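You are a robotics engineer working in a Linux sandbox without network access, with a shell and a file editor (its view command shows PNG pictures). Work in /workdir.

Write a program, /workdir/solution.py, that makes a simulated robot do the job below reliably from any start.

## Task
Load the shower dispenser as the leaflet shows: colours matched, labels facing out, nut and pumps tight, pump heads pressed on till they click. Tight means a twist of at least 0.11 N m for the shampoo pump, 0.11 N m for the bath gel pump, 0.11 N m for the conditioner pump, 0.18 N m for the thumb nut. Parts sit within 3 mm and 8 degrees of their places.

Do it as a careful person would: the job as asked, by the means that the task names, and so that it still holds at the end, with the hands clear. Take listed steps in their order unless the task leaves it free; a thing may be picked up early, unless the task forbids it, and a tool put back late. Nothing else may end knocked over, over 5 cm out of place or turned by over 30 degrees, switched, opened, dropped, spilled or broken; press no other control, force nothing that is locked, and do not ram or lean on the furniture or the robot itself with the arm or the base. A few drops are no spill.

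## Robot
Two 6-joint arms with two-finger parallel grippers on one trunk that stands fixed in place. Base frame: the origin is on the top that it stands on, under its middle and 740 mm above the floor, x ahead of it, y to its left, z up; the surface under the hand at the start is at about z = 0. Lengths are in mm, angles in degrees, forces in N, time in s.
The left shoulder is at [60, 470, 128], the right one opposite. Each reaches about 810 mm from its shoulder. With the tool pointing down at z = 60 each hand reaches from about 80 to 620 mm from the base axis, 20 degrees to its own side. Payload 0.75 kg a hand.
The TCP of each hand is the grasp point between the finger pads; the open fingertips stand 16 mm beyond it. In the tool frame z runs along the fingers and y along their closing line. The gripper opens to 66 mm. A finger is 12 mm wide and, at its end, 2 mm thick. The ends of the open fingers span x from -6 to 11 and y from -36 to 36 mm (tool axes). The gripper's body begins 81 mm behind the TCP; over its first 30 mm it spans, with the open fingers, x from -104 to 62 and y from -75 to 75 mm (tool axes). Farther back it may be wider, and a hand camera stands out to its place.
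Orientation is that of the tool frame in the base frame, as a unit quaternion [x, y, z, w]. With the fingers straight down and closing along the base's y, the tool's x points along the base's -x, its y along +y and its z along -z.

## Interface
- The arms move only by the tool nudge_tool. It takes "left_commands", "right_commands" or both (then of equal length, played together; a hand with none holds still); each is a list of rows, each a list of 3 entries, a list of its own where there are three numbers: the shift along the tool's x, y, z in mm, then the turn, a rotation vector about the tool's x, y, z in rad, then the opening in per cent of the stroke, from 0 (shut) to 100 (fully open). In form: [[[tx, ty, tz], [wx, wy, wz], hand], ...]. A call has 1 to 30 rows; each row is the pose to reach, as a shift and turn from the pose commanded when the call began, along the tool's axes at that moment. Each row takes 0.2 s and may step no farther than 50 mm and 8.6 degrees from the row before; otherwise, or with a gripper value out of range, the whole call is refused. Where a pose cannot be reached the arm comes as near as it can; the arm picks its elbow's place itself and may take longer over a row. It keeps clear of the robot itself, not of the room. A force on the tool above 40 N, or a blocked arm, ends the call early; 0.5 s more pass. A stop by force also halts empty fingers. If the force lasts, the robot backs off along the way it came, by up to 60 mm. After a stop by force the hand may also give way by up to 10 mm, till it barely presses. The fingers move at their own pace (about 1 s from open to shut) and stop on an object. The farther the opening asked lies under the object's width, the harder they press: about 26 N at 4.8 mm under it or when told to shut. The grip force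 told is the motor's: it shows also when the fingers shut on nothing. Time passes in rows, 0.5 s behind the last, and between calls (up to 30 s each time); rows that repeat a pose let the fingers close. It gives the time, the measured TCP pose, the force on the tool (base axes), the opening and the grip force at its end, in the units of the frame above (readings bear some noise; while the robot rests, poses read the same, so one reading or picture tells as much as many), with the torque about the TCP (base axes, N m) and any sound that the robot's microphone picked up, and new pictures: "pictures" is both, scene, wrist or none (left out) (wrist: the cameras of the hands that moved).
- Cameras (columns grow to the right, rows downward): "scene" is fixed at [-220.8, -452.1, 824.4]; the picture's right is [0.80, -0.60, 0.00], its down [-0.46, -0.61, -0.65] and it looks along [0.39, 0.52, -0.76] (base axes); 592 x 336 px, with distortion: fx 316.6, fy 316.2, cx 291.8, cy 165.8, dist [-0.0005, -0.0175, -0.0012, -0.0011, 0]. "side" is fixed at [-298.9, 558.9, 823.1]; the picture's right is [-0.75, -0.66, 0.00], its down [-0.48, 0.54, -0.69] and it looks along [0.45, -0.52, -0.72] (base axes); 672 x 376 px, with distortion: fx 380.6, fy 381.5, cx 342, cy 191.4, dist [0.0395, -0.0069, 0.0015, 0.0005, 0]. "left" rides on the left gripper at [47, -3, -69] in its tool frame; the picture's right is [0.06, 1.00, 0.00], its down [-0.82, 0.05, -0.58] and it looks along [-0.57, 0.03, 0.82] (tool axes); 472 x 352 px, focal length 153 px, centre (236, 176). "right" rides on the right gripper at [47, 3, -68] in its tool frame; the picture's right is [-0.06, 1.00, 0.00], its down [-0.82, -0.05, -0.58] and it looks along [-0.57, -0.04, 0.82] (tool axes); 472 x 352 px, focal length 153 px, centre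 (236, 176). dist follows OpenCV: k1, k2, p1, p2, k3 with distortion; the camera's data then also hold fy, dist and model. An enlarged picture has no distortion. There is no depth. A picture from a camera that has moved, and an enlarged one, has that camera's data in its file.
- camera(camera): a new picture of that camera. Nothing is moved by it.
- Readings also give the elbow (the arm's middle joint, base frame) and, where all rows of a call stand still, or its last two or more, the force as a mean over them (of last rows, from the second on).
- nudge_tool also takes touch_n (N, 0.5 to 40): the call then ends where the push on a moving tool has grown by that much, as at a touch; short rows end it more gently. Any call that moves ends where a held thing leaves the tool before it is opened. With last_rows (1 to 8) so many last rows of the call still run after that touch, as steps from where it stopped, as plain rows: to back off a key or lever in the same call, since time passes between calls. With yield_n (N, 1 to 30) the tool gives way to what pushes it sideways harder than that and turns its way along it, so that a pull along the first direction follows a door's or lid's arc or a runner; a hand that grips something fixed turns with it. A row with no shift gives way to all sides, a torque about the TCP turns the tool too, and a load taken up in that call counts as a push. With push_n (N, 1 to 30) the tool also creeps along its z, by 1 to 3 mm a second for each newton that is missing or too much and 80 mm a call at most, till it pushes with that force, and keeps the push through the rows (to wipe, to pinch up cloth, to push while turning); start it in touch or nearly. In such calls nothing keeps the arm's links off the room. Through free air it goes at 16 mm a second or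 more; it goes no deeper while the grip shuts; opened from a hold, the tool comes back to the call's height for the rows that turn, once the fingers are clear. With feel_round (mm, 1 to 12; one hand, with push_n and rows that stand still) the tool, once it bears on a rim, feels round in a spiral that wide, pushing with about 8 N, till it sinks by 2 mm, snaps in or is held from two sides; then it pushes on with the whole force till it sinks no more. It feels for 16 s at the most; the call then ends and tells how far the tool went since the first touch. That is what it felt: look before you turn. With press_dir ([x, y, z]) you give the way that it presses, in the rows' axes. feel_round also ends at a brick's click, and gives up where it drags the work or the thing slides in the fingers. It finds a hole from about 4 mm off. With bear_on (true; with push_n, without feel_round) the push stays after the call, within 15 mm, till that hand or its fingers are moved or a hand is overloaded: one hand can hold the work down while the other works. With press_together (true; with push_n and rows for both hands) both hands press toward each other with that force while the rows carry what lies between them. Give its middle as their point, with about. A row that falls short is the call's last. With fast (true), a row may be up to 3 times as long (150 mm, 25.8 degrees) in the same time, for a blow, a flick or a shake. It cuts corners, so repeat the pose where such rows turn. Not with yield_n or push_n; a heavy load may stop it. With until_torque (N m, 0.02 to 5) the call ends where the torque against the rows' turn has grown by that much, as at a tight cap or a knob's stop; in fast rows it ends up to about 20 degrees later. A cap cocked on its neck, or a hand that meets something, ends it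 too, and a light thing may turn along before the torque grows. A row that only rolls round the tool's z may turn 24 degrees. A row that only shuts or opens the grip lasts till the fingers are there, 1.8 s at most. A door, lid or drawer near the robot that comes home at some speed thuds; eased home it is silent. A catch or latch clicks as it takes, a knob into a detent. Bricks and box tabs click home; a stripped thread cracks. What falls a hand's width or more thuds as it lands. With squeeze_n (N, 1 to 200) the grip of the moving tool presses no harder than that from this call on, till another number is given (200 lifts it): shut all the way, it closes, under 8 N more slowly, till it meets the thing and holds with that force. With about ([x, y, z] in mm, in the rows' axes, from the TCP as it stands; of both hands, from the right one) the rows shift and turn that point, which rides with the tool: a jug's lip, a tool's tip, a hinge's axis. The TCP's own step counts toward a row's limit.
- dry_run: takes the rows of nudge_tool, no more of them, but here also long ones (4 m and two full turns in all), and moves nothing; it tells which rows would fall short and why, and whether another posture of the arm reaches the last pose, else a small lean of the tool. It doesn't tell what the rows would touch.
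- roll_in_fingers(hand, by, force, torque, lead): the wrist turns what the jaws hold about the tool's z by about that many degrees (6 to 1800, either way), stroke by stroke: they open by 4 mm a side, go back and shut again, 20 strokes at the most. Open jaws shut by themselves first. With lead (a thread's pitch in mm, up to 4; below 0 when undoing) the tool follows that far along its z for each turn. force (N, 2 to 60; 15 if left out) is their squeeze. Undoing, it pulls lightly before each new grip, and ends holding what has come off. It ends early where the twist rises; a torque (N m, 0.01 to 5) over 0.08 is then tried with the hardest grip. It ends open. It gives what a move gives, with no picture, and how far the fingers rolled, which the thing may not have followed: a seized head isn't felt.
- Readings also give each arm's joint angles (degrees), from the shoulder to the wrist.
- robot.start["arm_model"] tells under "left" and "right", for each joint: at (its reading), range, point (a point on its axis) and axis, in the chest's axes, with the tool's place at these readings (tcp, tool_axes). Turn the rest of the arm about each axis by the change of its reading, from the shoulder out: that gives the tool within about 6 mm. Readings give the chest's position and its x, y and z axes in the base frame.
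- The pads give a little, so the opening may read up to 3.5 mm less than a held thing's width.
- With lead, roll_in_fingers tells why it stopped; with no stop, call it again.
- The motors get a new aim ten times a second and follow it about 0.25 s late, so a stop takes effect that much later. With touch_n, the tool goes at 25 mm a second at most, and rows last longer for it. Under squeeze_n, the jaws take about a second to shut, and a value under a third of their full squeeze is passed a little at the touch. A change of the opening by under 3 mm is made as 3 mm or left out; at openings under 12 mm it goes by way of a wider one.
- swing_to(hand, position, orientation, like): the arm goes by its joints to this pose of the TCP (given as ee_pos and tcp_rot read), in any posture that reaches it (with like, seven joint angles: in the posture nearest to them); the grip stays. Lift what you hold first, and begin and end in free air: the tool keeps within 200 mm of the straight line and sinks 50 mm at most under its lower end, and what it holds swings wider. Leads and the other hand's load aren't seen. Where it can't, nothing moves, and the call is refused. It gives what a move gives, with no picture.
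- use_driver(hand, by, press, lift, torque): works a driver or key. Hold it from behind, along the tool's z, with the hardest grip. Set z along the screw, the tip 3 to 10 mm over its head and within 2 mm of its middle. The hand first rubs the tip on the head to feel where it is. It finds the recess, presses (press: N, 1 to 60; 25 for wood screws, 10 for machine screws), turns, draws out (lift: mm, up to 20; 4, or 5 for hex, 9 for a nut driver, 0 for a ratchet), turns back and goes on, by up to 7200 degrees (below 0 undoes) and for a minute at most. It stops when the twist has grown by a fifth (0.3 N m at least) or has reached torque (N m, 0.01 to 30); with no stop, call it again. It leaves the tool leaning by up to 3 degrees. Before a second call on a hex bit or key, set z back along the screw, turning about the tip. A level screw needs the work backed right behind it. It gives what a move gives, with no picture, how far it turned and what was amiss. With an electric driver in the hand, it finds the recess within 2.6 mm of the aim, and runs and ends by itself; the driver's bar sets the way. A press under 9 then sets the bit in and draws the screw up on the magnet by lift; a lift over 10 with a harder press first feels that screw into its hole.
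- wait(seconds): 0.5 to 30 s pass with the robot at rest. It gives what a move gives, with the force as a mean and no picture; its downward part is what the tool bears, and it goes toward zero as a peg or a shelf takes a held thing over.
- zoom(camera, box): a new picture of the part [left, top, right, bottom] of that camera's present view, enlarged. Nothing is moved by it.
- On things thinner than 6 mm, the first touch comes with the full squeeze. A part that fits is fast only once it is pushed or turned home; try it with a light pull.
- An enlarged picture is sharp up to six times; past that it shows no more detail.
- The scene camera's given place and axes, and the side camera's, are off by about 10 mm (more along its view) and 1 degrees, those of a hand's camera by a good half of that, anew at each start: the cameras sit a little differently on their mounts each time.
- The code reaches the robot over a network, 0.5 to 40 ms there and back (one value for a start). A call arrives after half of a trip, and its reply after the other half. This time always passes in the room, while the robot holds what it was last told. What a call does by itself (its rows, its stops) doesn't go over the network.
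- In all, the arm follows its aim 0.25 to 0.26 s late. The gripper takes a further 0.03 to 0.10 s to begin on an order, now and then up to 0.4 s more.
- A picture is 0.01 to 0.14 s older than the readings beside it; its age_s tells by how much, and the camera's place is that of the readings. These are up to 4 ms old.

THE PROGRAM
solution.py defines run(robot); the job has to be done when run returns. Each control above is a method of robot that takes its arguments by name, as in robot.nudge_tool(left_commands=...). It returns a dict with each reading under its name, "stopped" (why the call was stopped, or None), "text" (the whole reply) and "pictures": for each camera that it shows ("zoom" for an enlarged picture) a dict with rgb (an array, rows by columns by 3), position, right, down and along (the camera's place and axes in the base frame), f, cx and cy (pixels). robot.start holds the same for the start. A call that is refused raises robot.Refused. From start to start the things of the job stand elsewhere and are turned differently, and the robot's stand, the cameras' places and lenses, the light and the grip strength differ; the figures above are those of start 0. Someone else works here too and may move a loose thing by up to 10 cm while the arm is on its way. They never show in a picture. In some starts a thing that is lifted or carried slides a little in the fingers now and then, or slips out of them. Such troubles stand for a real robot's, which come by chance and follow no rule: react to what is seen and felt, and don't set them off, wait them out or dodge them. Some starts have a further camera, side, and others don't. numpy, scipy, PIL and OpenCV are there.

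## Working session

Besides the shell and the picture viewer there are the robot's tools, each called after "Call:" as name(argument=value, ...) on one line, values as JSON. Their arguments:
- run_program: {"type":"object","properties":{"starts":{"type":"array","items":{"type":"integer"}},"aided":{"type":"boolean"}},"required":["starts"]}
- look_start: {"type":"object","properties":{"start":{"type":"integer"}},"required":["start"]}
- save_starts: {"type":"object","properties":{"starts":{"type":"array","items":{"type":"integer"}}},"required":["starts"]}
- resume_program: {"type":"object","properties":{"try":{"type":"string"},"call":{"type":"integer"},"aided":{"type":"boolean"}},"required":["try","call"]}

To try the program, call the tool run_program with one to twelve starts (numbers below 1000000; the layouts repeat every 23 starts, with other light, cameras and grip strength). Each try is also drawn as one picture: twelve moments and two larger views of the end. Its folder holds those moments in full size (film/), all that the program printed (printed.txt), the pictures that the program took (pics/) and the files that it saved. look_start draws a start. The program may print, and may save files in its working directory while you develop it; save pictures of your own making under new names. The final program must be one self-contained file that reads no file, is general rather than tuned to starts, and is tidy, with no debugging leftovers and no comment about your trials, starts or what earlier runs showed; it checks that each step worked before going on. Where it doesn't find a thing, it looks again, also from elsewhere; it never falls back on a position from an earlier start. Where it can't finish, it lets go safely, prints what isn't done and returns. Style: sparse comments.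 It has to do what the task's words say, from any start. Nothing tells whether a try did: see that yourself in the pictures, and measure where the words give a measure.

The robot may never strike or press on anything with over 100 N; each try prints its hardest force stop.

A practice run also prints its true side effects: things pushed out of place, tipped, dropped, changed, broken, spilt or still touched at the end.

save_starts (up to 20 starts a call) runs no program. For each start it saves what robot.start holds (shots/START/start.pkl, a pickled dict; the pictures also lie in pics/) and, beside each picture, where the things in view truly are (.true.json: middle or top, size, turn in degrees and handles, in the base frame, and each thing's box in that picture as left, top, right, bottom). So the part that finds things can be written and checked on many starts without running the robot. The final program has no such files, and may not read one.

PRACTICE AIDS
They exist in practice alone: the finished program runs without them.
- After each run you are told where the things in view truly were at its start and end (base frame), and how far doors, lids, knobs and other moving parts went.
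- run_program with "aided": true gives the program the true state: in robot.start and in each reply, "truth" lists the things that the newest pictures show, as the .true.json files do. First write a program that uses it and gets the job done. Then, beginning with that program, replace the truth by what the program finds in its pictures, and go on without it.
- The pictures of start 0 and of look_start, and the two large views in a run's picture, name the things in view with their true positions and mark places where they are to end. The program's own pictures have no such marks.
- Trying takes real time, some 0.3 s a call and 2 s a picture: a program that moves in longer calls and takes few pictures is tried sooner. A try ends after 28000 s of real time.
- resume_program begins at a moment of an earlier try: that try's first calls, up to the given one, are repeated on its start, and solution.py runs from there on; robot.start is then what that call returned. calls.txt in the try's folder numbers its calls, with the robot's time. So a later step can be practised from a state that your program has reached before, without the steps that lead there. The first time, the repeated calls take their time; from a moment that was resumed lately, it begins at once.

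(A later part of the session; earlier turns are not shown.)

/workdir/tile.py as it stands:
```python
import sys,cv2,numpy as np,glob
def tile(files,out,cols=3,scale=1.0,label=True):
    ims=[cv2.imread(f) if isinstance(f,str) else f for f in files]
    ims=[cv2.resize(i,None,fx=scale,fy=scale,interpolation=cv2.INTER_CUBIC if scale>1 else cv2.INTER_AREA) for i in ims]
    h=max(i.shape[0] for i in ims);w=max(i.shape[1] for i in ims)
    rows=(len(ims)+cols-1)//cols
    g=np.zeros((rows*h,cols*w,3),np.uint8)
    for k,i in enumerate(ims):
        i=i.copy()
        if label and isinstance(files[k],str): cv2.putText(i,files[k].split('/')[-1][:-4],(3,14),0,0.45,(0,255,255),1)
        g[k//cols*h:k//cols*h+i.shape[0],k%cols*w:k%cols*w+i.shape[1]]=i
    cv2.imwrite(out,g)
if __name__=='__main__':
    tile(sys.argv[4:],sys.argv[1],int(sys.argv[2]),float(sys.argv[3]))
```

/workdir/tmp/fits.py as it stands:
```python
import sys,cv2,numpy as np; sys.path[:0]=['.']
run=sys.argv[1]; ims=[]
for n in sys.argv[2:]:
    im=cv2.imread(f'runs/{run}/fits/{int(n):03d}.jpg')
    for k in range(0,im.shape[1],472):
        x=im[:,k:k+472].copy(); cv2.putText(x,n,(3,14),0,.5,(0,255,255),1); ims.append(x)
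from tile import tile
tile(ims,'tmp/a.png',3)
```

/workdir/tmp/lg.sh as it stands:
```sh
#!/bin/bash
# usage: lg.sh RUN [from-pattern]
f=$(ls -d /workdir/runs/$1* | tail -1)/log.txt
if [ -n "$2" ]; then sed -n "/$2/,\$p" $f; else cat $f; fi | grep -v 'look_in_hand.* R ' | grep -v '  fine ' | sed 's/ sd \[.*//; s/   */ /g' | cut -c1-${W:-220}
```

```bash
cd /workdir; W=190 tmp/lg.sh 022_start0 | grep -E 'note|checkpoint|!|> (do|recover|relay|set_down)|plan_to' | head -120
```

```text
 58 64.8 == checkpoint survey call 58
 58 64.8 > do conditioner bottle
 63 73.9 < plan_to_seat (1.3, left, T([-0. -2.4 96. ] y90 l180), T([0. 0. 0.] y0 l0))
 63 73.9 < plan_to_seat (1.3, left, T([-0. -2.4 96. ] y90 l180), T([0. 0. 0.] y0 l0))
 106 104.0 note slide_in 19.73 18.63 tq 0.03 s6 0.02 F [2.4, -16.6, 1.7] [160.0, -9.0, 89.0] [26.0, 152.0] 0.0 0
 107 104.9 note slide_in 12.65 14.03 tq 0.02 s6 -0.15 F [1.2, -9.2, 1.4] [161.0, -9.0, 85.0] [22.0, 148.0] 0.0 0
 108 106.0 note slide_in 5.57 6.05 tq 0.07 s6 0.08 F [0.5, -3.7, 4.8] [161.0, -9.0, 77.0] [14.0, 140.0] 0.0 0
 109 106.9 note slide_in -1.5 0.34 tq 0.03 s6 0.48 F [0.3, -5.6, 9.1] [160.0, -9.0, 71.0] [8.0, 134.0] 0.0 0
 117 113.5 note check 0.94 [0.64 0.16 0.41] [-0.21 -0.06 -0.21] tq -0.14 s6 -0.40 F [0.0, -16.3, 2.7] [160.0, -9.0, 71.0] [8.0, 134.0] 0.0 0
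 117 113.5 note check [ 0.86 0. 0. -0.18] [0.62 0. 0. 0.2 ] tq -0.14 s6 -0.40 F [0.0, -16.3, 2.7] [160.0, -9.0, 71.0] [8.0, 134.0] 0.0 0
 117 113.5 == checkpoint bottle_pink call 117
 117 113.5 > do bath gel bottle
 121 116.2 < plan_to_seat (3.7, left, T([-0. -2.4 96. ] y90 l180), T([0. 0. 0.] y0 l0))
 121 116.2 < plan_to_seat (3.7, left, T([-0. -2.4 96. ] y90 l180), T([0. 0. 0.] y0 l0))
 148 132.8 note slide_in 19.73 19.28 tq 0.06 s6 0.13 F [0.7, -2.9, 4.2] [161.0, 50.0, 90.0] [26.0, 153.0] 0.0 1
 149 133.8 note slide_in 12.65 12.17 tq 0.02 s6 -0.06 F [-0.1, -1.6, 4.4] [160.0, 50.0, 82.0] [19.0, 146.0] 0.0 1
 150 134.7 note slide_in 5.57 5.1 tq -0.01 s6 0.05 F [0.6, -2.9, 3.6] [160.0, 51.0, 75.0] [12.0, 139.0] 0.0 1
 151 135.6 note slide_in -1.5 0.99 tq 0.12 s6 0.02 F [-0.5, 0.7, 11.0] [161.0, 50.0, 71.0] [8.0, 135.0] 0.0 1
 159 142.3 note check 0.88 [0.71 0.33 0.05] [-0.02 -0.13 -0.35] tq -0.11 s6 -0.42 F [-0.7, -12.7, 0.8] [160.0, 51.0, 71.0] [8.0, 134.0] 0.0 0
 159 142.3 note check [0.85 0. 0. 0. ] [0.61 0. 0. 0. ] tq -0.11 s6 -0.42 F [-0.7, -12.7, 0.8] [160.0, 51.0, 71.0] [8.0, 134.0] 0.0 0
 159 142.3 == checkpoint bottle_orange call 159
 159 142.3 > do shampoo bottle
 163 145.0 < plan_to_seat (0.6, left, T([-0. -2.4 96. ] y90 l180), T([0. 0. 0.] y0 l0))
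 163 145.0 < plan_to_seat (0.6, left, T([-0. -2.4 96. ] y90 l180), T([0. 0. 0.] y0 l0))
 226 184.6 note slide_in 19.73 19.77 tq 0.02 s6 0.12 F [0.6, -2.5, 3.0] [160.0, 110.0, 90.0] [27.0, 154.0] 0.0 1
 227 185.5 note slide_in 12.65 12.46 tq 0.0 s6 -0.10 F [0.2, -2.2, 4.6] [160.0, 110.0, 83.0] [20.0, 146.0] 0.0 1
 228 186.4 note slide_in 5.57 4.11 tq -0.04 s6 -0.27 F [0.3, -1.3, 5.0] [160.0, 110.0, 75.0] [11.0, 138.0] 0.0 1
 229 187.3 note slide_in -1.5 0.48 tq 0.0 s6 -0.28 F [0.6, -3.1, 12.3] [160.0, 110.0, 71.0] [8.0, 134.0] 0.0 1
 237 193.8 note check 0.94 [0.01 0.44 0.15] [-0.12 -0.08 -0.13] tq -0.11 s6 -0.13 F [-0.1, -9.8, 2.0] [159.0, 111.0, 71.0] [8.0, 134.0] 0.0 0
 237 193.8 note check [0.86 0. 0. 0. ] [0.61 0. 0. 0. ] tq -0.11 s6 -0.13 F [-0.1, -9.8, 2.0] [159.0, 111.0, 71.0] [8.0, 134.0] 0.0 0
 237 193.8 == checkpoint bottle_green call 237
 237 193.8 > do yoke
 240 197.8 < plan_to_seat (2.0, left, T([ -0. -33.4 16. ] y90 l180), T([0. 0. 0.] y0 l0))
 240 197.8 < plan_to_seat (2.0, left, T([ -0. -33.4 16. ] y90 l180), T([0. 0. 0.] y0 l0))
 284 227.0 note slide_in 15.0 14.43 tq 0.01 s6 0.34 F [-0.7, 1.3, 4.0] [182.0, 51.0, 130.0] [126.0, 134.0] 0.0 1
 285 227.9 note slide_in 9.5 8.11 tq 0.02 s6 0.32 F [-0.3, -1.8, 3.2] [182.0, 50.0, 123.0] [119.0, 127.0] 0.0 1
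 286 228.8 note slide_in 4.0 2.95 tq 0.0 s6 0.30 F [-1.3, -2.3, 3.5] [182.0, 51.0, 118.0] [114.0, 122.0] 0.0 1
 287 229.7 note slide_in -1.5 0.79 tq 0.03 s6 0.29 F [1.7, -5.6, 13.4] [182.0, 50.0, 116.0] [113.0, 118.0] 0.0 0
 295 236.5 note check 0.98 [ 0.42 0.95 -0.28] [-0.18 1.02 -0.11] tq -0.12 s6 -0.11 F [-0.5, -12.2, 2.2] [182.0, 50.0, 116.0] [113.0, 118.0] 0.0 0
 295 236.5 == checkpoint yoke_black call 295
 295 236.5 > do nut
 299 243.7 < plan_to_seat (8.7, right, T([ 1.3 4.8 16.7] y-105 l160), T([0. 0. 0.] y90 l0))
 299 243.7 < plan_to_seat (8.7, right, T([ 1.3 4.8 16.7] y-105 l160), T([0. 0. 0.] y90 l0))
 346 277.1 note slide_in 7.35 8.7 tq -0.01 s6 -0.09 F [1.0, 1.7, 3.3] [211.0, 50.0, 134.0] [126.0, 142.0] -42.0 3
 347 278.1 note slide_in 4.2 6.72 tq -0.07 s6 -0.11 F [1.4, 16.5, 12.4] [212.0, 50.0, 132.0] [124.0, 139.0] -41.0 0
 355 286.4 note check 0.7 [0.92 0.98 0.18] [-0.52 -0.03 0. ] tq 0.14 s6 -0.36 F [1.3, 22.8, 7.2] [212.0, 50.0, 132.0] [124.0, 139.0] -41.0 0
 374 308.9 note screw 299.17 299.17 tq 0.0 s6 0.62 F [0.2, 1.8, -1.1] [212.0, 50.0, 131.0] [123.0, 138.0] 20.0 0
 381 320.5 note screw 299.29 598.47 tq 0.03 s6 0.53 F [-1.4, 5.2, 0.2] [212.0, 50.0, 130.0] [122.0, 137.0] 81.0 0
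 388 332.0 note screw 299.01 897.48 tq 0.04 s6 0.81 F [-0.5, 1.9, 0.4] [212.0, 50.0, 129.0] [122.0, 137.0] 142.0 0
 395 343.0 note screw 299.31 1196.79 tq 0.0 s6 0.51 F [0.1, 2.0, 2.7] [212.0, 50.0, 128.0] [121.0, 136.0] 203.0 0
 402 354.6 note screw 299.21 1496.0 tq 0.03 s6 0.82 F [-1.2, 5.4, 0.6] [212.0, 50.0, 127.0] [120.0, 135.0] 264.0 0
 409 365.6 note screw 299.23 1795.23 tq 0.0 s6 0.47 F [-1.2, 2.3, 1.9] [212.0, 50.0, 127.0] [119.0, 134.0] -34.0 0
 416 377.1 note screw 299.51 2094.74 tq 0.05 s6 0.40 F [-1.7, 0.6, 3.0] [212.0, 50.0, 126.0] [118.0, 133.0] 28.0 0
 423 386.7 ! nudge_tool stopped in row 6 (left hand): the torque grew by the amount asked; the commanded pose is n []
 423 386.7 note screw 94.17 2188.91 tq -0.23 s6 0.00 F [-0.4, 3.6, -0.9] [212.0, 50.0, 126.0] [118.0, 133.0] -56.0 0
 430 393.1 ! nudge_tool stopped in row 3 (left hand): the torque grew by the amount asked; the commanded pose is n []
 430 393.1 note screw 6.91 2188.91 tq -0.06 s6 0.00 F [2.2, -7.8, -7.2] [212.0, 50.0, 126.0] [118.0, 133.0] -60.0 0
 437 399.1 ! nudge_tool stopped in row 3 (left hand): the torque grew by the amount asked; the commanded pose is n []
 437 399.1 note screw 14.92 2188.91 tq -0.3 s6 0.00 F [1.8, -4.9, -0.8] [212.0, 50.0, 126.0] [118.0, 133.0] -58.0 0
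 443 405.8 note screw 3 tq 0.03 s6 0.84 F [-1.3, 2.6, -0.3] [212.0, 50.0, 126.0] [118.0, 133.0] -58.0 0
 444 406.5 note screw 6 tq 0.16 s6 1.33 F [-0.3, 2.0, -0.2] [212.0, 50.0, 126.0] [118.0, 133.0] -58.0 0
 445 407.3 note screw 9 tq 0.27 s6 2.01 F [-1.7, 2.1, 0.9] [212.0, 50.0, 126.0] [118.0, 133.0] -58.0 0
 446 408.0 note screw 12 tq 0.33 s6 2.11 F [-0.3, -2.4, 1.8] [212.0, 50.0, 126.0] [118.0, 133.0] -60.0 0
 447 408.7 note screw 15 tq 0.33 s6 2.20 F [-1.5, 1.2, 0.6] [212.0, 50.0, 126.0] [118.0, 133.0] -62.0 0
 448 409.4 note screw 18 tq 0.35 s6 2.32 F [0.2, -2.8, 2.4] [212.0, 50.0, 126.0] [118.0, 133.0] -64.0 0
 449 410.4 note screw 21 tq 0.33 s6 2.38 F [-2.1, 4.4, -0.1] [212.0, 50.0, 126.0] [118.0, 133.0] -65.0 0
 450 411.1 note screw 24 tq 0.31 s6 2.14 F [-0.2, -3.6, 2.3] [212.0, 50.0, 126.0] [118.0, 133.0] -65.0 0
 451 411.8 note screw 27 tq 0.32 s6 2.01 F [0.1, -5.5, 3.2] [212.0, 50.0, 126.0] [118.0, 133.0] -66.0 0
 452 412.6 note screw 30 tq 0.2 s6 1.40 F [-0.8, 2.5, -0.5] [212.0, 50.0, 126.0] [118.0, 133.0] -66.0 0
 459 417.4 note check 0.69 [0.72 0.98 0.07] [-0.59 -0.07 0. ] tq -0.01 s6 -0.61 F [2.3, -13.1, 3.3] [212.0, 50.0, 126.0] [118.0, 133.0] -66.0 0
 459 417.4 == checkpoint nut_brass call 459
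 459 417.4 > do shampoo pump
 463 423.5 < plan_to_seat (10.8, right, T([-1. -1.7 19.6] y-120 l153), T([0. 0. 0.] y15 l0))
 463 423.5 < plan_to_seat (10.8, right, T([-1. -1.7 19.6] y-120 l153), T([0. 0. 0.] y15 l0))
 516 460.0 note slide_in 11.15 15.83 tq -0.01 s6 -0.29 F [2.2, 10.2, 4.8] [160.0, 112.0, 100.0] [31.0, 169.0] 34.0 1
 536 469.7 note slide_in 11.15 15.41 tq 0.01 s6 -0.75 F [1.0, 7.1, 5.5] [160.0, 112.0, 100.0] [30.0, 170.0] 34.0 2
 537 470.6 note slide_in 8.0 15.02 tq -0.02 s6 -0.68 F [0.9, 8.3, 6.1] [160.0, 111.0, 100.0] [29.0, 170.0] 34.0 3
 576 490.5 note slide_in 11.15 15.6 tq -0.02 s6 -0.68 F [-0.7, 0.3, 6.7] [161.0, 113.0, 100.0] [30.0, 170.0] 34.0 2
 577 491.4 note slide_in 8.0 14.8 tq -0.04 s6 -0.35 F [-1.5, -5.9, 8.7] [160.0, 111.0, 99.0] [29.0, 170.0] 34.0 5
 623 516.6 note slide_in 11.15 15.47 tq -0.01 s6 -0.73 F [-0.9, -1.7, 4.6] [161.0, 112.0, 100.0] [30.0, 170.0] 34.0 3
 624 517.7 note slide_in 8.0 14.51 tq 0.02 s6 -0.27 F [-1.8, -9.3, 9.2] [160.0, 110.0, 99.0] [28.0, 170.0] 33.0 6
 625 518.6 > recover shampoo pump the shampoo pump does not go in
 627 520.5 > set_down right T([ 224.1 -282.1 115.1] y-19 l0)
 645 539.7 < plan_to_seat (10.9, right, T([-0.5 -1.9 19.6] y-105 l153), T([0. 0. 0.] y0 l0))
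 645 539.7 < plan_to_seat (10.9, right, T([-0.5 -1.9 19.6] y-105 l153), T([0. 0. 0.] y0 l0))
 699 575.0 note slide_in 11.15 15.86 tq -0.03 s6 -0.22 F [-1.0, 0.3, 7.4] [161.0, 113.0, 100.0] [31.0, 169.0] 23.0 0
 725 587.2 note slide_in 11.15 16.11 tq -0.03 s6 -0.90 F [-0.7, -0.9, 6.2] [161.0, 113.0, 100.0] [31.0, 170.0] 22.0 1
 768 610.1 note slide_in 11.15 16.99 tq -0.11 s6 -0.55 F [-0.8, -2.3, 7.2] [161.0, 111.0, 102.0] [31.0, 172.0] 22.0 4
 803 627.8 note slide_in 11.15 13.93 tq -0.09 s6 -0.82 F [-0.6, -7.4, 4.7] [160.0, 111.0, 100.0] [30.0, 169.0] 23.0 2
 804 628.9 note slide_in 8.0 12.9 tq -0.2 s6 -0.19 F [-1.0, -2.7, 7.7] [159.0, 110.0, 99.0] [28.0, 170.0] 23.0 5
 805 630.4 > recover shampoo pump the shampoo pump does not go in
 807 632.2 > set_down right T([ 224.6 -280.9 115.3] y-26 l0)
 812 640.5 ! nudge_tool stopped in row 9 (right hand): the held thing left the tool; the commanded pose is now the ['heard: thud']
 j.do(p); j.done.append(p); checkpoint(j,p.sort+'_'+p.tint)
```

```bash
cd /workdir && W=190 tmp/lg.sh 022_start0 'do shampoo pump' | head -70
```

```text
 459 417.4 > do shampoo pump
 459 417.4 > load shampoo pump
 459 417.4 > bring shampoo pump
 459 417.4 > inspect shampoo pump
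 460 421.5 < go left T([290. 450. 320.] y180 l180) q[ 5. -22. 94. -0. 108. 5.]
 461 423.5 < go right T([ 252. -243.4 273.1] y-131 l180) q[ 49. -11. 94. 0. 98. 1.]
 462 423.5 fit#138 look green R 1.00 n326 [0.3 0.3 4.3 | 0.1 -0.1 4.1]
 463 423.5 fit#139 look green 1.00 n327 [0.0 -0.0 0.4 | -0.0 0.0 0.3]
 463 423.5 < plan_to_seat (10.8, right, T([-1. -1.7 19.6] y-120 l153), T([0. 0. 0.] y15 l0))
 463 423.5 < plan_to_seat (10.8, right, T([-1. -1.7 19.6] y-120 l153), T([0. 0. 0.] y15 l0))
 463 423.5 > take right shampoo pump T([-1. -1.7 19.6] y-120 l153)
 464 426.6 < go right T([ 223.2 -281.4 179.4] y-137 l153) q[ 52. -38. 136. -5. 55. 12.]
 465 426.6 fit#140 look green 0.70 n394 [-1.0 -2.1 -3.9 | -0.0 0.1 -2.1]
 467 428.3 < settle True [-0.3 1.0 0.4 | -0.1 0.1 0.0]
 468 428.3 fit#141 look green 0.61 n371 [0.2 0.3 -0.0 | -0.1 0.0 -0.1]
 471 430.7 < settle True [0.4 0.8 -1.9 | -0.3 -0.1 0.1]
 472 430.7 fit#142 look green 0.84 n321 [0.1 -0.2 -0.8 | 0.1 -0.2 0.4]
 478 435.4 < settle False [-0.2 0.5 -0.1 | -0.0 -0.3 -0.0]
 479 436.4 < set_opening 0.0 -> 29.8 26N
 481 438.7 fit#143 look_in_hand green 0.85 n340 [-0.4 -0.4 -0.0 | -0.6 1.0 -0.0]
 482 442.2 < go right T([163.3 108.7 275.5] y-105 l152) q[80. 34. 34. -2. 84. 5.]
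 482 442.2 > line_up right (110, 30, 10, 3)
 485 442.2 fit#145 look_in_hand green 0.80 n463 [-0.0 -0.0 0.0 | 0.0 0.0 -0.2]
 485 442.2 fit#147 home None 0.87 n845 [0.0 0.4 -0.0 | -0.3 -0.4 -0.1]
 485 442.2 fit#148 home green 0.99 n186 [-0.0 0.2 0.0 | 0.0 -0.0 0.3]
 485 442.2 < home miss [-1.0 0.8 -144.6 | -1.0 -0.7 0.3] hold T([ 7.3 -0. 18.2] y-117 l152) op 29.8
 492 448.1 < settle True [0.0 0.8 -2.3 | 0.5 -0.9 -0.5]
 495 448.1 fit#149 look_in_hand green 0.83 n482 [0.0 -0.0 0.0 | -0.1 -0.0 -0.1]
 495 448.1 fit#151 home None 0.88 n951 [0.4 -0.3 0.4 | 0.2 0.0 -0.2]
 495 448.1 fit#152 home green 0.99 n184 [0.0 0.3 0.0 | 0.0 0.0 0.3]
 495 448.1 < home miss [0.4 0.9 -126.2 | 0.7 -0.9 -0.6] hold T([ 7.3 -0.1 18.1] y-117 l152) op 29.8
 497 451.1 < settle True [-0.5 -0.5 -2.2 | 0.1 -0.5 -0.1]
 500 451.1 fit#153 look_in_hand green 0.79 n475 [0.0 0.0 -0.0 | -0.0 0.0 -0.0]
 500 451.1 fit#155 home None 0.90 n1111 [-0.2 -0.3 -0.1 | 0.1 0.2 -0.1]
 500 451.1 fit#156 home green 0.92 n204 [-0.1 0.1 -0.0 | 0.0 -0.0 -0.0]
 500 451.1 < home miss [-0.7 -0.6 -46.5 | 0.2 -0.4 -0.1] hold T([ 7.3 -0.1 18.2] y-117 l152) op 29.8
 508 457.5 < settle True [0.4 0.5 1.2 | 0.0 -0.7 -0.5]
 511 457.5 fit#157 look_in_hand green 0.77 n538 [0.0 -0.2 0.0 | -1.9 0.6 0.2]
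 511 457.5 fit#159 home None 0.89 n901 [0.7 -0.1 0.1 | 0.2 -0.1 -0.0]
 511 457.5 fit#160 home green 1.00 n98 [0.0 0.1 -0.0 | 0.0 0.0 -0.2]
 511 457.5 < home miss [1.2 1.1 -23.1 | 2.1 -1.4 -0.7] hold T([ 7.7 -0.1 17.8] y-116 l150) op 29.8
 512 458.7 < settle True [0.1 -0.2 0.8 | 0.7 -0.4 0.2]
 515 458.7 fit#161 look_in_hand green 0.68 n576 [-0.0 -0.1 0.0 | -0.0 0.0 -0.0]
 515 458.7 fit#163 home None 0.86 n851 [-0.2 -0.0 -0.2 | -0.0 -0.0 -0.0]
 515 458.7 fit#164 home green 1.00 n67 [0.1 0.7 0.0 | 0.0 0.0 0.1]
 515 458.7 < home miss [0.1 0.5 -16.8 | 0.7 -0.5 0.2] hold T([ 7.8 -0.1 17.7] y-116 l150) op 29.8
 515 458.7 > slide_in right T([164.1 109.8 139.1] y-105 l150)
 516 460.0 note slide_in 11.15 15.83 tq -0.01 s6 -0.29 F [2.2, 10.2, 4.8] [160.0, 112.0, 100.0] [31.0, 169.0] 34.0 1
 516 460.0 < slide_in False
 517 460.9 > line_up right (3)
 520 460.9 fit#165 look_in_hand green 0.78 n539 [-0.0 -0.0 -0.1 | -1.5 0.4 -0.1]
 520 460.9 fit#167 home None 0.82 n907 [-0.0 0.1 0.2 | -0.1 -0.1 0.0]
 520 460.9 fit#168 home green 0.99 n81 [0.2 -0.2 -0.0 | 0.0 0.0 0.2]
 520 460.9 < home miss [0.0 0.3 -21.6 | 1.9 -0.9 0.2] hold T([ 8.1 -0.1 17.5] y-116 l149) op 29.8
 521 462.1 < settle True [0.1 -0.1 0.6 | 0.5 -0.6 -0.1]
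 524 462.1 fit#169 look_in_hand green 0.68 n572 [-0.0 -0.0 0.0 | -0.1 0.0 -0.1]
 524 462.1 fit#171 home None 0.85 n823 [0.3 0.0 0.1 | 0.1 0.1 -0.0]
 524 462.1 fit#172 home green 1.00 n36 [0.1 0.6 0.0 | 0.0 0.0 0.1]
 524 462.1 < home miss [0.5 0.5 -16.6 | 0.7 -0.5 -0.0] hold T([ 8.1 -0.1 17.5] y-116 l148) op 29.8
 532 468.4 < settle False [0.2 0.7 -0.5 | 0.7 -0.7 -0.3]
 535 468.4 fit#173 look_in_hand green 0.68 n560 [0.0 0.1 -0.0 | -0.1 0.0 0.1]
 535 468.4 fit#175 home None 0.85 n813 [0.0 -0.1 0.1 | -0.0 0.0 0.0]
 535 468.4 fit#176 home green 1.00 n39 [0.1 0.0 -0.0 | 0.0 0.0 0.0]
 535 468.4 < home miss [0.3 0.6 -17.7 | 0.8 -0.7 -0.3] hold T([ 8.1 -0. 17.5] y-116 l148) op 29.8
 535 468.4 > slide_in right T([164.8 109.9 139.4] y-105 l148)
 536 469.7 note slide_in 11.15 15.41 tq 0.01 s6 -0.75 F [1.0, 7.1, 5.5] [160.0, 112.0, 100.0] [30.0, 170.0] 34.0 2
 537 470.6 note slide_in 8.0 15.02 tq -0.02 s6 -0.68 F [0.9, 8.3, 6.1] [160.0, 111.0, 100.0] [29.0, 170.0] 34.0 3
 537 470.6 < slide_in False
 538 471.6 > line_up right (3)
 541 471.6 fit#177 look_in_hand green 0.78 n500 [-0.1 -0.2 -0.1 | -3.7 1.1 0.0]
```

```bash
cd /workdir && python tmp/fits.py 022_start0 149 153 156 157 160 161 164 172
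```

```text
(no output)
```

View /workdir/tmp/a.png

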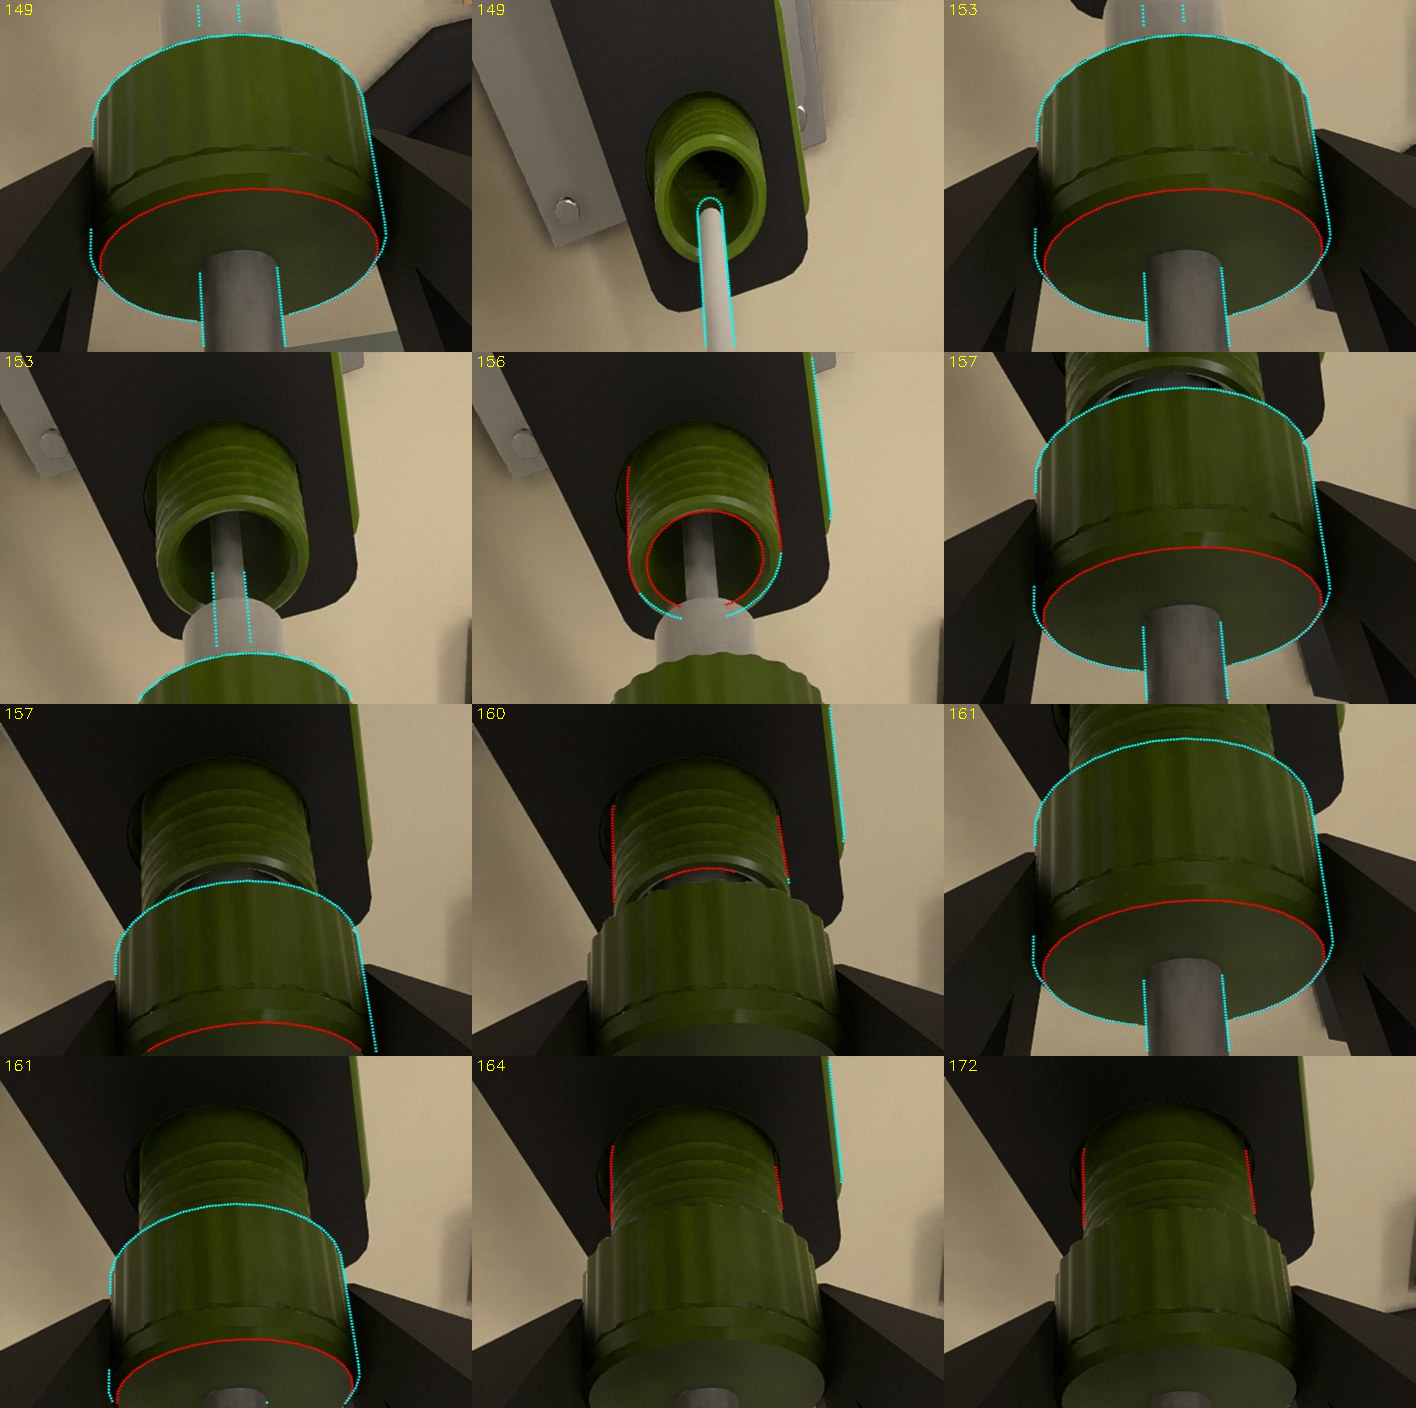

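```bash
cd /workdir && ls runs/022_start0/pics | sed -n '1,4p'; ls runs/022_start0/pics | wc -l; grep -n -E '^(48[3-5]|49[3-5]|49[89]|500) ' runs/022_start0/calls.txt; cat runs/022_start0/pics/$(ls runs/022_start0/pics | grep json | tail -1); echo; for r in 1 22; do echo == $r; W=170 tmp/lg.sh 022_start$r 'do shampoo pump' | grep -E 'note|checkpoint|!|> (do|recover|relay|set_down)' | cut -c1-170 | head -60; done
```

```text
000_left.json
000_left.png
000_right.json
000_right.png
566
483:483 442.2 s zoom
484:484 442.3 s zoom
485:485 442.3 s zoom
493:493 448.1 s zoom
494:494 448.1 s zoom
495:495 448.1 s zoom
498:498 451.1 s zoom
499:499 451.1 s zoom
500:500 451.2 s zoom
{"position": [163.1, -347.8, 251.7], "right": [-0.7146, 0.6986, 0.0354], "down": [0.0324, -0.0175, 0.9993], "along": [0.6988, 0.7153, -0.0102], "f": 799.2, "cx": 180.7, "cy": 315.1, "age_s": 0.051}
== 1
== 22
 391 368.3 > do shampoo pump
 436 397.4 note slide_in 11.15 15.78 tq 0.01 s6 0.07 F [-0.2, 1.7, 9.3] [161.0, 62.0, 99.0] [30.0, 169.0] 35.0 2
 448 403.3 note slide_in 11.15 16.19 tq -0.03 s6 -0.13 F [2.2, 11.7, 6.8] [161.0, 63.0, 100.0] [31.0, 169.0] 35.0 0
 459 408.2 note slide_in 11.15 14.81 tq 0.01 s6 -0.31 F [-0.6, 7.2, 11.2] [160.0, 60.0, 99.0] [28.0, 169.0] 35.0 5
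 460 409.1 note slide_in 8.0 14.38 tq -0.03 s6 -0.37 F [1.3, 5.6, 12.5] [160.0, 60.0, 99.0] [28.0, 169.0] 35.0 5
 480 417.5 note slide_in 11.15 15.32 tq -0.02 s6 0.22 F [0.4, 4.5, 9.1] [162.0, 61.0, 100.0] [30.0, 169.0] 34.0 1
 481 418.4 note slide_in 8.0 14.2 tq -0.01 s6 0.59 F [0.1, 2.5, 13.2] [161.0, 59.0, 99.0] [28.0, 170.0] 33.0 5
 482 419.5 > recover shampoo pump the shampoo pump does not go in
 484 421.4 > set_down right T([ 214. -331.4 118. ] y-21 l0)
 545 466.1 note slide_in 11.15 15.14 tq 0.0 s6 0.24 F [1.5, 8.9, 9.6] [162.0, 60.0, 100.0] [30.0, 169.0] 27.0 2
 546 467.1 note slide_in 8.0 10.01 tq 0.0 s6 0.17 F [-1.1, -0.3, 4.4] [161.0, 60.0, 95.0] [25.0, 164.0] 28.0 0
 554 472.0 note check 0.5 [-0.33 -0.27 1.01] [-0.3 0.69 -0.01] tq 0.1 s6 0.09 F [2.0, -17.4, -7.8] [161.0, 60.0, 95.0] [26.0, 164.0] 28.0 0
 575 497.2 note screw 299.39 299.39 tq -0.04 s6 0.23 F [0.1, -1.6, 3.1] [160.0, 59.0, 92.0] [23.0, 161.0] 89.0 0
 582 508.7 note screw 299.52 598.91 tq -0.03 s6 0.19 F [-1.4, -1.2, 3.0] [160.0, 59.0, 90.0] [21.0, 159.0] 150.0 0
 589 520.2 note screw 299.59 898.5 tq 0.03 s6 0.31 F [-3.1, 6.6, 0.7] [160.0, 59.0, 87.0] [18.0, 156.0] 212.0 0
 596 531.2 ! nudge_tool stopped in row 16 (left hand): the torque grew by the amount asked; the commanded pose is []
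 596 531.2 note screw 260.76 1159.26 tq -0.31 s6 0.00 F [2.3, -1.0, 0.7] [160.0, 59.0, 85.0] [16.0, 154.0] -43.0 0
 603 539.1 ! nudge_tool stopped in row 3 (left hand): the torque grew by the amount asked; the commanded pose is n []
 603 539.1 note screw 11.57 1159.26 tq -0.19 s6 0.00 F [1.4, -7.1, 1.0] [160.0, 60.0, 85.0] [16.0, 154.0] -35.0 0
 610 544.8 ! nudge_tool stopped in row 3 (left hand): the torque grew by the amount asked; the commanded pose is n []
 610 544.8 note screw 11.18 1159.26 tq -0.3 s6 0.00 F [0.8, -4.4, -1.1] [160.0, 60.0, 85.0] [16.0, 154.0] -40.0 0
 616 550.9 note screw 3 tq 0.19 s6 1.39 F [-1.0, -0.1, -0.2] [160.0, 60.0, 85.0] [16.0, 154.0] -40.0 0
 617 551.6 note screw 6 tq 0.28 s6 1.94 F [0.0, 3.4, 0.0] [160.0, 60.0, 85.0] [16.0, 154.0] -40.0 0
 618 552.4 note screw 9 tq 0.36 s6 2.28 F [-1.5, 2.6, -0.6] [160.0, 60.0, 85.0] [16.0, 154.0] -42.0 0
 625 558.2 note check 0.47 [-0.49 0.62 0.82] [ 0.94 0.43 -0. ] tq -0.18 s6 -0.42 F [0.5, -1.4, -5.5] [160.0, 60.0, 85.0] [16.0, 154.0] -42.0 0
 625 558.2 == checkpoint pump_green call 625
 625 558.2 > do bath gel pump
 673 592.8 note slide_in 11.15 11.23 tq 0.01 s6 -0.29 F [0.0, 4.4, 11.0] [161.0, 0.0, 95.0] [25.0, 164.0] 10.0 0
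 674 593.6 note slide_in 8.0 11.19 tq -0.01 s6 -0.29 F [0.5, 6.7, 16.3] [161.0, 1.0, 94.0] [25.0, 164.0] 10.0 0
 682 599.6 note check 0.5 [ 0.82 -0.19 1.17] [-0.71 0.36 0. ] tq 0.13 s6 -0.16 F [0.5, 2.0, -5.2] [161.0, 0.0, 95.0] [26.0, 164.0] 10.0 0
 707 622.7 note screw 299.43 299.43 tq 0.06 s6 -0.67 F [-0.6, 2.8, 0.4] [160.0, 0.0, 92.0] [23.0, 161.0] 71.0 0
 714 634.5 note screw 299.19 598.62 tq 0.06 s6 -0.99 F [-1.4, -2.7, -0.3] [160.0, 0.0, 90.0] [20.0, 159.0] 131.0 0
 721 646.1 note screw 299.27 897.89 tq 0.05 s6 -0.81 F [-1.3, -0.9, 0.8] [160.0, 0.0, 87.0] [18.0, 156.0] 194.0 0
 728 654.4 ! nudge_tool stopped in row 2 (right hand): the torque grew by the amount asked; the commanded pose is []
 728 654.4 note screw 4.45 897.89 tq -0.06 s6 0.00 F [-0.4, -0.7, 0.0] [160.0, 0.0, 87.0] [18.0, 156.0] 196.0 0
 735 660.3 ! nudge_tool stopped in row 3 (right hand): the torque grew by the amount asked; the commanded pose is []
 735 660.3 note screw 9.88 897.89 tq 0.0 s6 0.00 F [0.0, -2.4, 1.4] [160.0, 0.0, 87.0] [18.0, 156.0] 207.0 0
 742 666.1 ! nudge_tool stopped in row 3 (right hand): the torque grew by the amount asked; the commanded pose is []
 742 666.1 note screw 17.81 897.89 tq -0.01 s6 0.00 F [0.4, 1.4, 0.6] [160.0, 0.0, 87.0] [18.0, 156.0] 199.0 0
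 754 679.8 ! nudge_tool stopped in row 5 (right hand): the torque grew by the amount asked; the commanded pose is []
 754 679.8 note screw 62.28 900.47 tq -0.19 s6 0.00 F [-1.2, -5.0, 0.0] [160.0, 0.0, 87.0] [18.0, 156.0] 200.0 0
 761 686.0 ! nudge_tool stopped in row 3 (right hand): the torque grew by the amount asked; the commanded pose is []
 761 686.0 note screw 11.69 900.47 tq -0.02 s6 0.00 F [0.2, -1.7, 0.4] [160.0, 0.0, 87.0] [18.0, 156.0] 202.0 0
 768 691.6 ! nudge_tool stopped in row 2 (right hand): the torque grew by the amount asked; the commanded pose is []
 768 691.6 note screw 5.84 900.47 tq 0.02 s6 0.00 F [-0.8, -4.2, 0.8] [160.0, 0.0, 87.0] [18.0, 156.0] 204.0 0
 780 705.5 ! nudge_tool stopped in row 5 (right hand): the torque grew by the amount asked; the commanded pose is []
 780 705.5 note screw 71.02 912.11 tq -0.24 s6 0.00 F [1.0, 9.0, 5.4] [160.0, 0.0, 87.0] [18.0, 156.0] 192.0 0
 787 711.8 ! nudge_tool stopped in row 3 (right hand): the torque grew by the amount asked; the commanded pose is []
 787 711.8 note screw 7.6 912.11 tq -0.02 s6 0.00 F [0.6, 6.9, 3.3] [160.0, 0.0, 87.0] [18.0, 156.0] 202.0 0
 794 717.5 ! nudge_tool stopped in row 3 (right hand): the torque grew by the amount asked; the commanded pose is []
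 794 717.5 note screw 11.43 912.11 tq -0.24 s6 0.00 F [-0.9, -4.9, -0.1] [160.0, 0.0, 87.0] [18.0, 156.0] 199.0 0
 806 731.1 ! nudge_tool stopped in row 6 (right hand): the torque grew by the amount asked; the commanded pose is []
 806 731.1 note screw 67.29 919.84 tq -0.19 s6 0.00 F [1.4, 6.2, 3.6] [160.0, 1.0, 87.0] [18.0, 156.0] 203.0 0
 813 737.9 ! nudge_tool stopped in row 3 (right hand): the torque grew by the amount asked; the commanded pose is []
 813 737.9 note screw 14.01 919.84 tq -0.14 s6 0.00 F [1.3, 5.0, 1.9] [160.0, 0.0, 87.0] [18.0, 156.0] 204.0 0
 820 745.2 ! nudge_tool stopped in row 8 (right hand): the torque grew by the amount asked; the commanded pose is []
 820 745.2 note screw 111.6 1031.44 tq 0.04 s6 0.00 F [-0.3, -3.3, -0.1] [160.0, 0.0, 86.0] [17.0, 155.0] 120.0 0
 827 752.0 ! nudge_tool stopped in row 3 (right hand): the torque grew by the amount asked; the commanded pose is []
 827 752.0 note screw 13.23 1031.44 tq -0.26 s6 0.00 F [0.6, -0.5, 0.6] [160.0, 0.0, 86.0] [17.0, 156.0] 117.0 0
 834 757.7 ! nudge_tool stopped in row 3 (right hand): the torque grew by the amount asked; the commanded pose is []
```

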